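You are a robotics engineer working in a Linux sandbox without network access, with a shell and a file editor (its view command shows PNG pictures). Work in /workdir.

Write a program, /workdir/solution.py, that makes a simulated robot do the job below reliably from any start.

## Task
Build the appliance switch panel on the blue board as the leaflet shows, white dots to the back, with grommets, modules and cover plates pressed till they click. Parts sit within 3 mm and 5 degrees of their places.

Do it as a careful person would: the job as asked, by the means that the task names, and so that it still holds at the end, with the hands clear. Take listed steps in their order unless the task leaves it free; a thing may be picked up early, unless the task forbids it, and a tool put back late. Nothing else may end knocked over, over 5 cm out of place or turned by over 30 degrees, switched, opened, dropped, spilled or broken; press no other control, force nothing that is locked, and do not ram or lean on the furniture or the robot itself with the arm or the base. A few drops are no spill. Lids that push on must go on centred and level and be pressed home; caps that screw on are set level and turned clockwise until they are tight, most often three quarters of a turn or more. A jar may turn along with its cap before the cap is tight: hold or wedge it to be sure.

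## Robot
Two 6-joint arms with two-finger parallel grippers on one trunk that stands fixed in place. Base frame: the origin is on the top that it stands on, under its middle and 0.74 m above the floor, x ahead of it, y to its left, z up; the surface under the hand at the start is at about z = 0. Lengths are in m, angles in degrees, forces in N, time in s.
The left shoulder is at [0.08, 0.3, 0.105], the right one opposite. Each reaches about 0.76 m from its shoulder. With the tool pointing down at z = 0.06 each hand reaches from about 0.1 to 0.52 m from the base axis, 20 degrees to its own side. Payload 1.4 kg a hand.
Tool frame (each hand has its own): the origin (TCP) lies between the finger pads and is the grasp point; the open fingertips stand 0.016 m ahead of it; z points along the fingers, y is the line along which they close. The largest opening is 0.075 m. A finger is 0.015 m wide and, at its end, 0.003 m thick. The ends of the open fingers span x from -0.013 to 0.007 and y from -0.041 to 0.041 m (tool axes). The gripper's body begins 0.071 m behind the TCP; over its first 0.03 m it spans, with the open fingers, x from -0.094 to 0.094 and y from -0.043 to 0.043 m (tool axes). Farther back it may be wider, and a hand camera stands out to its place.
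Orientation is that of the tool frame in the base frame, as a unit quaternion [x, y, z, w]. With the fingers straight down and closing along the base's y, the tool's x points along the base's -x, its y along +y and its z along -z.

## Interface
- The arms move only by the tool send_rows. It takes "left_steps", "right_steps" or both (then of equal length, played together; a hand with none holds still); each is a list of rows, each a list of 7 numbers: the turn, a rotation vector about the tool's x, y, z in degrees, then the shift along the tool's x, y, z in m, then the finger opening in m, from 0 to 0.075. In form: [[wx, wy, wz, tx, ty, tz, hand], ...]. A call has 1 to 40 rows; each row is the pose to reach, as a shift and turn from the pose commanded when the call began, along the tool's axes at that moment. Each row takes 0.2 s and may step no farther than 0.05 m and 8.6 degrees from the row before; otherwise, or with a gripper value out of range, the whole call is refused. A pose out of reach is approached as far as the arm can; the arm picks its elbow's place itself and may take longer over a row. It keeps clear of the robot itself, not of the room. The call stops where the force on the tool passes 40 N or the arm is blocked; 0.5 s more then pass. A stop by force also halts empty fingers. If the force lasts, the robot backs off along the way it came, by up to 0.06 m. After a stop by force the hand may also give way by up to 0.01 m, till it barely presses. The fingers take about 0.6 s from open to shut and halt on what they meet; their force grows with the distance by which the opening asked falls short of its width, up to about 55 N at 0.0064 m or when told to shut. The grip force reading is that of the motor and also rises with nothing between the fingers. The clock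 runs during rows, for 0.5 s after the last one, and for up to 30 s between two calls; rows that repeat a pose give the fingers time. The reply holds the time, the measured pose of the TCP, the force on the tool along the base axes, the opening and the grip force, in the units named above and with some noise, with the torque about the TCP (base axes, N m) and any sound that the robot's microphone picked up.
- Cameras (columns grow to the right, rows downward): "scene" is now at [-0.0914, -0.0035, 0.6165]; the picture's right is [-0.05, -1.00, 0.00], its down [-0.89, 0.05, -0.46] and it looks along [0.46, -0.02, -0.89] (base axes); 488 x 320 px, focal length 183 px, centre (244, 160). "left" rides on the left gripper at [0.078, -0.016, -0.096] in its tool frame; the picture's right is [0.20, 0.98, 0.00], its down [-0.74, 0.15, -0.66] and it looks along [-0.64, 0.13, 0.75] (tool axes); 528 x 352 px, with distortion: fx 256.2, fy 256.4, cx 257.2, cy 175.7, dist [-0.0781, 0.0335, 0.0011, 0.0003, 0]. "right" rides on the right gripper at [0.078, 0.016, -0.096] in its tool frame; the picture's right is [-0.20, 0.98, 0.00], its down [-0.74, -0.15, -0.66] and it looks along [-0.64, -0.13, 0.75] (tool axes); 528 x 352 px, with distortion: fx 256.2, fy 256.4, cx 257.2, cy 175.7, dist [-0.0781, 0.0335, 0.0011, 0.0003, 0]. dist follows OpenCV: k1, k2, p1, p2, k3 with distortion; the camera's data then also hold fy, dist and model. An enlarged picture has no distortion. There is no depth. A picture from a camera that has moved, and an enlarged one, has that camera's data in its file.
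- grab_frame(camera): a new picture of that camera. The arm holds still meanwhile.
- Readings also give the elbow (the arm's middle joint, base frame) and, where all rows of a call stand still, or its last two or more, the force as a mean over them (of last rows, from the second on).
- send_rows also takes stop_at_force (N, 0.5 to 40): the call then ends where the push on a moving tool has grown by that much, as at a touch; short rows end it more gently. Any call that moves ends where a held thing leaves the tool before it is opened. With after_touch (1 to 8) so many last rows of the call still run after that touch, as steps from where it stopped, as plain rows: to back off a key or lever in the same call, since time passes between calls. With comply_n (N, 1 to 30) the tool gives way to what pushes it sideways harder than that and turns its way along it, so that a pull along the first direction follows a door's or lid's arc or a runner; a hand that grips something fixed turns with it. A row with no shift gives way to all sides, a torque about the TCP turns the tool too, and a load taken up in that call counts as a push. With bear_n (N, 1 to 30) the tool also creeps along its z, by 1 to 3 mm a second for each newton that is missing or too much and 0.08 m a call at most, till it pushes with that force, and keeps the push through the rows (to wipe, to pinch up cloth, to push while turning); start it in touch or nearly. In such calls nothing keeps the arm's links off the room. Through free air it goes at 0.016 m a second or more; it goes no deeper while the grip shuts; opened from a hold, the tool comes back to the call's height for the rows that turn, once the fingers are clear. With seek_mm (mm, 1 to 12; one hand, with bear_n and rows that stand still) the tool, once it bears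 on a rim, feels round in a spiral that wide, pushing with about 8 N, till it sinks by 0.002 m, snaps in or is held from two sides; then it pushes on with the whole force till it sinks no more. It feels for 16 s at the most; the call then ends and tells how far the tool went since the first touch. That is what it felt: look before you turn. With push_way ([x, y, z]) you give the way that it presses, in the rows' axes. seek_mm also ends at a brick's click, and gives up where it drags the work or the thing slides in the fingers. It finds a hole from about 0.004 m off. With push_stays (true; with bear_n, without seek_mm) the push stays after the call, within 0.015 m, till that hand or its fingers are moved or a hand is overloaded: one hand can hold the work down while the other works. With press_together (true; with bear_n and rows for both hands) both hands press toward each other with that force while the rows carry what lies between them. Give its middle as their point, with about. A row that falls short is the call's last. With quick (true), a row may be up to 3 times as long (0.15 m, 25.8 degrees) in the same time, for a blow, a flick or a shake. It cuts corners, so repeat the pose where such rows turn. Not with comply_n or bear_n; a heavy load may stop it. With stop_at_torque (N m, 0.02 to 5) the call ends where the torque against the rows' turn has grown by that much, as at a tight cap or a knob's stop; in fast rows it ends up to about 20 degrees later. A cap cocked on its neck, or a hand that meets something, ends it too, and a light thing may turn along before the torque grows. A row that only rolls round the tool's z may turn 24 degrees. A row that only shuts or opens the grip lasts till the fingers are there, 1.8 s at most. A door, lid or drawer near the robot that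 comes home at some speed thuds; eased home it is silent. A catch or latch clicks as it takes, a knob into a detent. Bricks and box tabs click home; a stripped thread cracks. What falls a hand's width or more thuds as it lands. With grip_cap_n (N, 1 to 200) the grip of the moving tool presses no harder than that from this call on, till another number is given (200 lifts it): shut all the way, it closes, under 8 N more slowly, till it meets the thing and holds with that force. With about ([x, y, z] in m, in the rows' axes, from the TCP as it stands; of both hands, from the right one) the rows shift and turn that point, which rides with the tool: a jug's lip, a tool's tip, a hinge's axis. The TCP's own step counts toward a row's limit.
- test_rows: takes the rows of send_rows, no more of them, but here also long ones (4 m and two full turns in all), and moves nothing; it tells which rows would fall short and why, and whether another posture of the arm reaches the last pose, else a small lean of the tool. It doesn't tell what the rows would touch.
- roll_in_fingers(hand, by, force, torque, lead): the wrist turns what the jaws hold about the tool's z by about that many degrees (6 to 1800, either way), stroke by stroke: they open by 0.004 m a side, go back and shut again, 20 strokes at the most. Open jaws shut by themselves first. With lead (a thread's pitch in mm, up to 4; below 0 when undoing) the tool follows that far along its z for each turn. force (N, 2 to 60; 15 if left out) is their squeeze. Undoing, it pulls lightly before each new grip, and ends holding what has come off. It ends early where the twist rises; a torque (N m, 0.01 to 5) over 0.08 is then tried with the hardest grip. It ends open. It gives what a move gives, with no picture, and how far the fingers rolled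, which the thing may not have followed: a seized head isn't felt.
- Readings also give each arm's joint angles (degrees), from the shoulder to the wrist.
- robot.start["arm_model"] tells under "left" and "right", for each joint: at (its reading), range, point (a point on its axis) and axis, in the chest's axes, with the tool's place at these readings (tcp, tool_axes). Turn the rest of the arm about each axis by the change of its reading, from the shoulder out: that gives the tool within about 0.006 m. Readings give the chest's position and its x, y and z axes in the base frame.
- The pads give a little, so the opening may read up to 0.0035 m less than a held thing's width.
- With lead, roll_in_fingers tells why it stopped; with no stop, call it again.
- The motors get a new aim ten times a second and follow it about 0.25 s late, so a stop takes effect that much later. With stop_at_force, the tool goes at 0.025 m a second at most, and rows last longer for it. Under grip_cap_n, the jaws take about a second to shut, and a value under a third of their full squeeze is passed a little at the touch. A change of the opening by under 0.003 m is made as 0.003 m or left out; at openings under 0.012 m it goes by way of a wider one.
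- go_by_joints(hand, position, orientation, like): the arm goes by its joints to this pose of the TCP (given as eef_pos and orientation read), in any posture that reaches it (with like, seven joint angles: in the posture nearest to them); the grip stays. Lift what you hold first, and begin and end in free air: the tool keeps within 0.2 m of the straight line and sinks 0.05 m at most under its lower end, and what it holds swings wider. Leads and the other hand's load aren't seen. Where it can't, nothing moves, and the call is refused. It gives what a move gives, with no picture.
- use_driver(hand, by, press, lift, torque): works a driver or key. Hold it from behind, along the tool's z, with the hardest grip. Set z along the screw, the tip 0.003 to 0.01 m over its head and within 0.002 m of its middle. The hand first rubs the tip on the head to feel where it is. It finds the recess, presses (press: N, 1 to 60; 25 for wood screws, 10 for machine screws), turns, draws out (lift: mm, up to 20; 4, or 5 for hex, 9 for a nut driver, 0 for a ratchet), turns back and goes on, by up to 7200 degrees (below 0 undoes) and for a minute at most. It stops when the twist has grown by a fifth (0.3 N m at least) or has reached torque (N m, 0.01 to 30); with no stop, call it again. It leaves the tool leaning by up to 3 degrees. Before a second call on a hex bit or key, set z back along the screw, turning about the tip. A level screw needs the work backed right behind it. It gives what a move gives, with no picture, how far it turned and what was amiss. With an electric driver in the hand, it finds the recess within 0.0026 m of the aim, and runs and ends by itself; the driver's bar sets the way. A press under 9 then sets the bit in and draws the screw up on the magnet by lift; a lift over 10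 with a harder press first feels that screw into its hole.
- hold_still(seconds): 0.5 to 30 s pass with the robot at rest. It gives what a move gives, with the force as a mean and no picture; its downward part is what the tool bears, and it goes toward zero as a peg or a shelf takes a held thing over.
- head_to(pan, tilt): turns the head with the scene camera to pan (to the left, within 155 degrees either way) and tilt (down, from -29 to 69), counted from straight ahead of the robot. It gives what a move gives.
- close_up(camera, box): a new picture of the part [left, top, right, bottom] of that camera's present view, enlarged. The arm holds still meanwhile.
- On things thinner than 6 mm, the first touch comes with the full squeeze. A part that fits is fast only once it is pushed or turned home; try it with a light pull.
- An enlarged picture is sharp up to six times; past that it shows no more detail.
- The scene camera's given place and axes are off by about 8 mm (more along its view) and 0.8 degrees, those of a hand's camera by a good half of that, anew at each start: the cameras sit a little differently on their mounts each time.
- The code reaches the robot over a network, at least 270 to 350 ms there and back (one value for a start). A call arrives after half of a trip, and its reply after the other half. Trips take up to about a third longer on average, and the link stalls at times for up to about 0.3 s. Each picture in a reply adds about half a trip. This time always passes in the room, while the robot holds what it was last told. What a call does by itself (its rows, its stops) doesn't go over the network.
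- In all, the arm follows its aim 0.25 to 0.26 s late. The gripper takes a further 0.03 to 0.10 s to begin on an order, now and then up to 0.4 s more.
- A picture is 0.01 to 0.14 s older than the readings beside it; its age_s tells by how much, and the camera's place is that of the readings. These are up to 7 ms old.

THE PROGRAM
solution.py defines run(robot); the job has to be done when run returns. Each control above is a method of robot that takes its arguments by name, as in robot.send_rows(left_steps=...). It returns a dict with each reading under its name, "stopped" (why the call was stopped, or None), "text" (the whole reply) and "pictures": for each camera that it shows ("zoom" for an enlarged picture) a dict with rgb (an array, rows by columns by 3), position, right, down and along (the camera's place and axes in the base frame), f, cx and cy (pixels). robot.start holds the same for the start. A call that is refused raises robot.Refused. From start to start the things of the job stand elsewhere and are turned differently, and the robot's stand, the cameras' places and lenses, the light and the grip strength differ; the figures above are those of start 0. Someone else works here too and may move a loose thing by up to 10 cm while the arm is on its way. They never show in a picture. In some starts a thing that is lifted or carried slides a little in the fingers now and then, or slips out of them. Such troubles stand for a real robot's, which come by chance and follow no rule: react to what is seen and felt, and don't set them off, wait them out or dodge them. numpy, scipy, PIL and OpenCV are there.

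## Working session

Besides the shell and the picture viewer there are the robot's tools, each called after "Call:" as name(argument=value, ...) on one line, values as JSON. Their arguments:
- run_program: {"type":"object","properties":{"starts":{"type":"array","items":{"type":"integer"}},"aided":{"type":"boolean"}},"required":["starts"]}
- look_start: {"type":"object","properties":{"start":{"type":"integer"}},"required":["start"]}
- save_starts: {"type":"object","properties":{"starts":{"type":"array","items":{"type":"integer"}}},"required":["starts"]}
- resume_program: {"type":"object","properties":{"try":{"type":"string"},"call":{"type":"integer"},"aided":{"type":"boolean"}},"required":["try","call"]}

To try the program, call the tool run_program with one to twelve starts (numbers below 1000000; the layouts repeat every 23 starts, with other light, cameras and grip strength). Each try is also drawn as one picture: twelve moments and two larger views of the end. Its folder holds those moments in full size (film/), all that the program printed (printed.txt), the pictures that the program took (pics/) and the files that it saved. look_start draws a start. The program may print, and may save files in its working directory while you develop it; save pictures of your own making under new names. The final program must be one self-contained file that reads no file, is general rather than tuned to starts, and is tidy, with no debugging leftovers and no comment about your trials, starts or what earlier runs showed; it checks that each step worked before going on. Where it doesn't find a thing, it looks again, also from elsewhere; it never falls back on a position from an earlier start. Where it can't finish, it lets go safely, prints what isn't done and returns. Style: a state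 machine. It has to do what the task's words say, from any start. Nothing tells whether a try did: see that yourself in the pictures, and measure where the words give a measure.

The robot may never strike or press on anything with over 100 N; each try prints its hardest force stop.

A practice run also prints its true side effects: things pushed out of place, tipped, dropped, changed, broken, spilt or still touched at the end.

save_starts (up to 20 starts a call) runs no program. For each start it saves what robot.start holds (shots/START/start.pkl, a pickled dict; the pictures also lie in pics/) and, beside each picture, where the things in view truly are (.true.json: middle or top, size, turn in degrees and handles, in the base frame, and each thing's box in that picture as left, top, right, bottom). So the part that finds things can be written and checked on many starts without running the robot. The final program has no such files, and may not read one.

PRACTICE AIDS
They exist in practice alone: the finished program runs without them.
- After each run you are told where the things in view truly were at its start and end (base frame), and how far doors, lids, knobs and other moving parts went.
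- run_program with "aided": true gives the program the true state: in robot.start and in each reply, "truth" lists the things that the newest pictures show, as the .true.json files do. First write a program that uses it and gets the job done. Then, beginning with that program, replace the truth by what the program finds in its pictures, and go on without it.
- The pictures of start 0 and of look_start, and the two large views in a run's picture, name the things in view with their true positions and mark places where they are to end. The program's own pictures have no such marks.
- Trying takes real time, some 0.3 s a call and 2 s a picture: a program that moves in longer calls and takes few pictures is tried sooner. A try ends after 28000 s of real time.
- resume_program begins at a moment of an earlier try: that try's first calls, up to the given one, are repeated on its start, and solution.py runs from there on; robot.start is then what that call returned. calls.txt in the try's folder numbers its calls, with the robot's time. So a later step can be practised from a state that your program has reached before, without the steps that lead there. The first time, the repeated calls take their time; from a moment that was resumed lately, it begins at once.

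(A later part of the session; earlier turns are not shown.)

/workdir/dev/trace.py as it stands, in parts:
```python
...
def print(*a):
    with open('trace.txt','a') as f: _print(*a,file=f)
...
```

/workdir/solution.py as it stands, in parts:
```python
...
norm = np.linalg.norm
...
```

```bash
cd /workdir/dev; cat > meas062.py <<'E'
import numpy as np
# board x y turn | brown black red carriers | covers back front | switches r g b y | blank | fuses   (x y turn; mm)
D = {
258:"359 -126 -88|318 -113 -89|319 -141 -88|319 -169 -87|399 -125 -89|319 -127 -89|398 -83 -88|398 -111 -88|399 -139 -88|400 -167 -88|318 -85 -88|318 -113 -88|319 -141 -88|320 -169 -88",
259:"350 -135 -98|312 -116 -98|308 -143 -98|304 -170 -98|389 -140 -98|310 -129 -98|395 -99 -98|391 -127 -98|387 -154 -98|383 -182 -98|316 -87 -98|312 -115 -98|308 -143 -98|304 -171 -98",
260:"321 -143 -96|283 -125 -95|280 -154 -95|277 -181 -95|361 -147 -96|282 -139 -96|365 -106 -96|363 -133 -95|360 -161 -95|357 -189 -96|286 -98 -96|283 -125 -96|280 -153 -96|277 -181 -96",
261:"328 -128 -95|289 -110 -95|287 -138 -96|284 -166 -94|368 -131 -96|288 -124 -96|372 -90 -95|369 -118 -95|366 -145 -95|364 -173 -95|292 -82 -95|289 -110 -96|287 -138 -96|284 -166 -95",
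262:"284 -142 -85|242 -131 -86|245 -159 -84|248 -187 -85|324 -139 -86|244 -145 -85|320 -97 -85|323 -125 -85|325 -153 -85|327 -180 -85|241 -103 -85|243 -131 -86|245 -159 -85|247 -187 -85",
263:"342 -149 -90|302 -136 -89|302 -163 -89|302 -192 -89|382 -149 -90|302 -149 -89|382 -107 -89|382 -135 -90|382 -163 -89|382 -191 -90|302 -107 -90|302 -135 -89|302 -163 -89|302 -191 -89",
264:"313 -134 -96|275 -116 -97|272 -144 -96|268 -171 -95|353 -138 -96|273 -129 -96|357 -96 -96|354 -124 -96|351 -152 -96|348 -180 -96|278 -87 -96|275 -115 -96|271 -143 -96|268 -171 -96",
265:"308 -126 -93|268 -109 -92|267 -138 -93|265 -165 -92|348 -127 -93|268 -124 -93|349 -86 -92|348 -113 -92|347 -141 -92|346 -169 -92|270 -82 -93|268 -110 -93|267 -138 -93|266 -166 -93",
266:"317 -135 -90|276 -122 -90|277 -149 -90|277 -177 -90|357 -135 -90|277 -135 -90|357 -93 -89|357 -121 -90|357 -149 -90|357 -177 -89|277 -93 -90|277 -121 -90|277 -149 -90|277 -177 -90",
267:"325 -143 -88|285 -131 -87|285 -159 -88|286 -186 -88|365 -142 -88|285 -144 -88|364 -100 -88|365 -128 -88|366 -156 -88|367 -184 -88|284 -102 -88|285 -130 -88|286 -158 -88|287 -186 -88",
268:"316 -140 -86|274 -130 -85|277 -158 -86|279 -185 -85|356 -137 -85|276 -144 -85|352 -95 -85|354 -123 -85|357 -151 -86|359 -179 -85|272 -102 -86|275 -130 -86|277 -157 -85|279 -185 -85",
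269:"331 -134 -99|293 -114 -100|289 -141 -100|285 -168 -100|370 -140 -99|291 -127 -99|377 -99 -100|372 -126 -100|368 -154 -100|363 -182 -100|298 -86 -100|293 -113 -100|289 -141 -100|284 -169 -100"}
G = np.array([(-40,14),(-40,-14),(-40,-42),(40,0),(-40,0),(40,42),(40,14),(40,-14),(40,-42),(-40,42),(-40,14),(-40,-14),(-40,-42)])
for s,t in D.items():
    a=np.array([r.split() for r in t.split('|')],float); b=a[0]; w=np.radians(b[2]+90)
    R=np.array([[np.cos(w),-np.sin(w)],[np.sin(w),np.cos(w)]])
    print(s,'worst %.1f mm, %.0f deg'%(np.linalg.norm((a[1:,:2]-b[:2])@R-G,axis=1).max(),abs(a[1:,2]-b[2]).max()))
E
python3 meas062.py; sed -n 1760,1860p ../solution.py
```

```text
258 worst 1.5 mm, 1 deg
259 worst 1.2 mm, 0 deg
260 worst 1.3 mm, 1 deg
261 worst 0.8 mm, 1 deg
262 worst 1.1 mm, 1 deg
263 worst 1.0 mm, 1 deg
264 worst 1.1 mm, 1 deg
265 worst 1.3 mm, 1 deg
266 worst 1.4 mm, 1 deg
267 worst 0.8 mm, 1 deg
268 worst 1.6 mm, 1 deg
269 worst 1.2 mm, 1 deg
        for across, up, onward in itertools.islice(ways(), 40):
            if arm.allows(across[::len(across) // 30 + 1]):
                return up, onward
        raise NoWay('there is no free way')


def steps(start, end):
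    return np.linspace(start, end, int(np.abs(end - start).max() / (2.5 * DEG)) + 2)


# ---------------------------------------------------------------- job

# Joint readings, in degrees, from which the hand camera looks down on the table.
LOOKOUTS = np.radians([(-10, -25, 110, 70, 50, 90), (-45, 5, 85, 85, 50, 90), (-55, -20, 110, 85, 50, 90),
                       (10, -20, 110, 85, 50, 90), (30, 20, 65, 80, 50, 90), (35, 5, 85, 80, 50, 90),
                       (-15, 5, 80, 78, 60, 90), (-80, -10, 100, 85, 50, 90),
                       (-15, -5, 95, 80, 130, -90), (55, -20, 110, 85, 130, -90),
                       (40, 25, 60, 60, 70, 45), (-20, -20, 110, 85, 130, -90)])
PARKED = np.radians((-50, -30, 110, 75, 90, 0))
TRIES = 30              # for each step of the leaflet
PRESSES = (6, 10, 14, 18, 22, 26, 30, 34, 37, 42, 48)       # N
TIPPING = 4             # degrees; a part that turns more than this under the press is not going home
DITHER = ((0, 0), (0, -0.6), (0.6, 0), (0, 0.6), (-0.6, 0))     # of the aim, after a part has jammed
IN_HAND, SEATED = spread(1.5, 2, 1.2, 1), spread(0.4, 0.7, 0.6, 0.4)
ROUGH, FINE, LINED_UP = spread(1.5, 1.5, 1.5, 4), spread(1, 1, 1, 0.8), spread(0.6, 0.6, 0.6, 1.8)
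AS_PLANNED, HOME, ENGAGED = spread(3, 4, 3, 1.8), spread(3.5, 3.5, 2.2, 1.8), spread(180, 180, 15, 6)


class State(Enum):
    PREPARE = auto()
    SEARCH = auto()
    CHOOSE = auto()
    HUNT = auto()
    SWAP = auto()
    APPROACH = auto()
    GRASP = auto()
    CARRY = auto()
    SET_DOWN = auto()
    ALIGN = auto()
    INSERT = auto()
    PRESS = auto()
    RELEASE = auto()
    CHECK = auto()
    RECOVER = auto()
    DRAW_OUT = auto()
    GIVE_UP = auto()
    LET_GO = auto()
    FINISH = auto()
    END = auto()


# All other states go on to RECOVER.
AFTER_SETBACK = {State.GIVE_UP: State.LET_GO, State.LET_GO: State.FINISH, State.FINISH: State.END}


class Job:
    """The state machine. Each state is a method that gives the next state or raises a Setback.

    The right arm, the fitter, builds the panel; the left one hands on what is out of its reach.
    """

    def __init__(self, robot):
        self.robot, self.belief = robot, Belief()
        self.fitter, self.helper = (Arm(robot, side, self.belief) for side in ('right', 'left'))
        self.world = World(self.belief, self.fitter)
        self.board = self.world.board
        self.fitted = []        # the parts of the steps that are done
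        self.part = self.plan = None
        self.tries = self.misses = self.jams = self.blocks = 0

    def run(self, state=State.PREPARE):
        while state is not State.END:
            try:
                state = getattr(self, state.name.lower())()
            except (Setback, self.robot.Refused) as setback:
                print(f'{state.name}: {setback}')
                self.count(state, setback)
                state = AFTER_SETBACK.get(state, State.RECOVER)
        for step in LEAFLET[len(self.fitted):]:
            print(f'Not done: the {step.colour} {step.kind.name} in the {"back" if step.y == BACK else "front"} box.')

    def count(self, state, setback):
        """Counts a setback, so that the next try differs.

        A part that is missed twice may have fallen; after twice more it is looked for afresh.
        """
        self.blocks += isinstance(setback, NoWay) or state in (State.CARRY, State.SET_DOWN)
        self.jams += isinstance(setback, Jam)
        if state in (State.APPROACH, State.GRASP):
            self.misses += 1
            if self.misses % 2 == 0 and self.load is None:
                self.part.lose()
                self.part.fallen = self.part.seen = self.misses % 4 > 0

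    # What the states share.

    @property
    def arm(self):
        return self.world.arm

    @property
```

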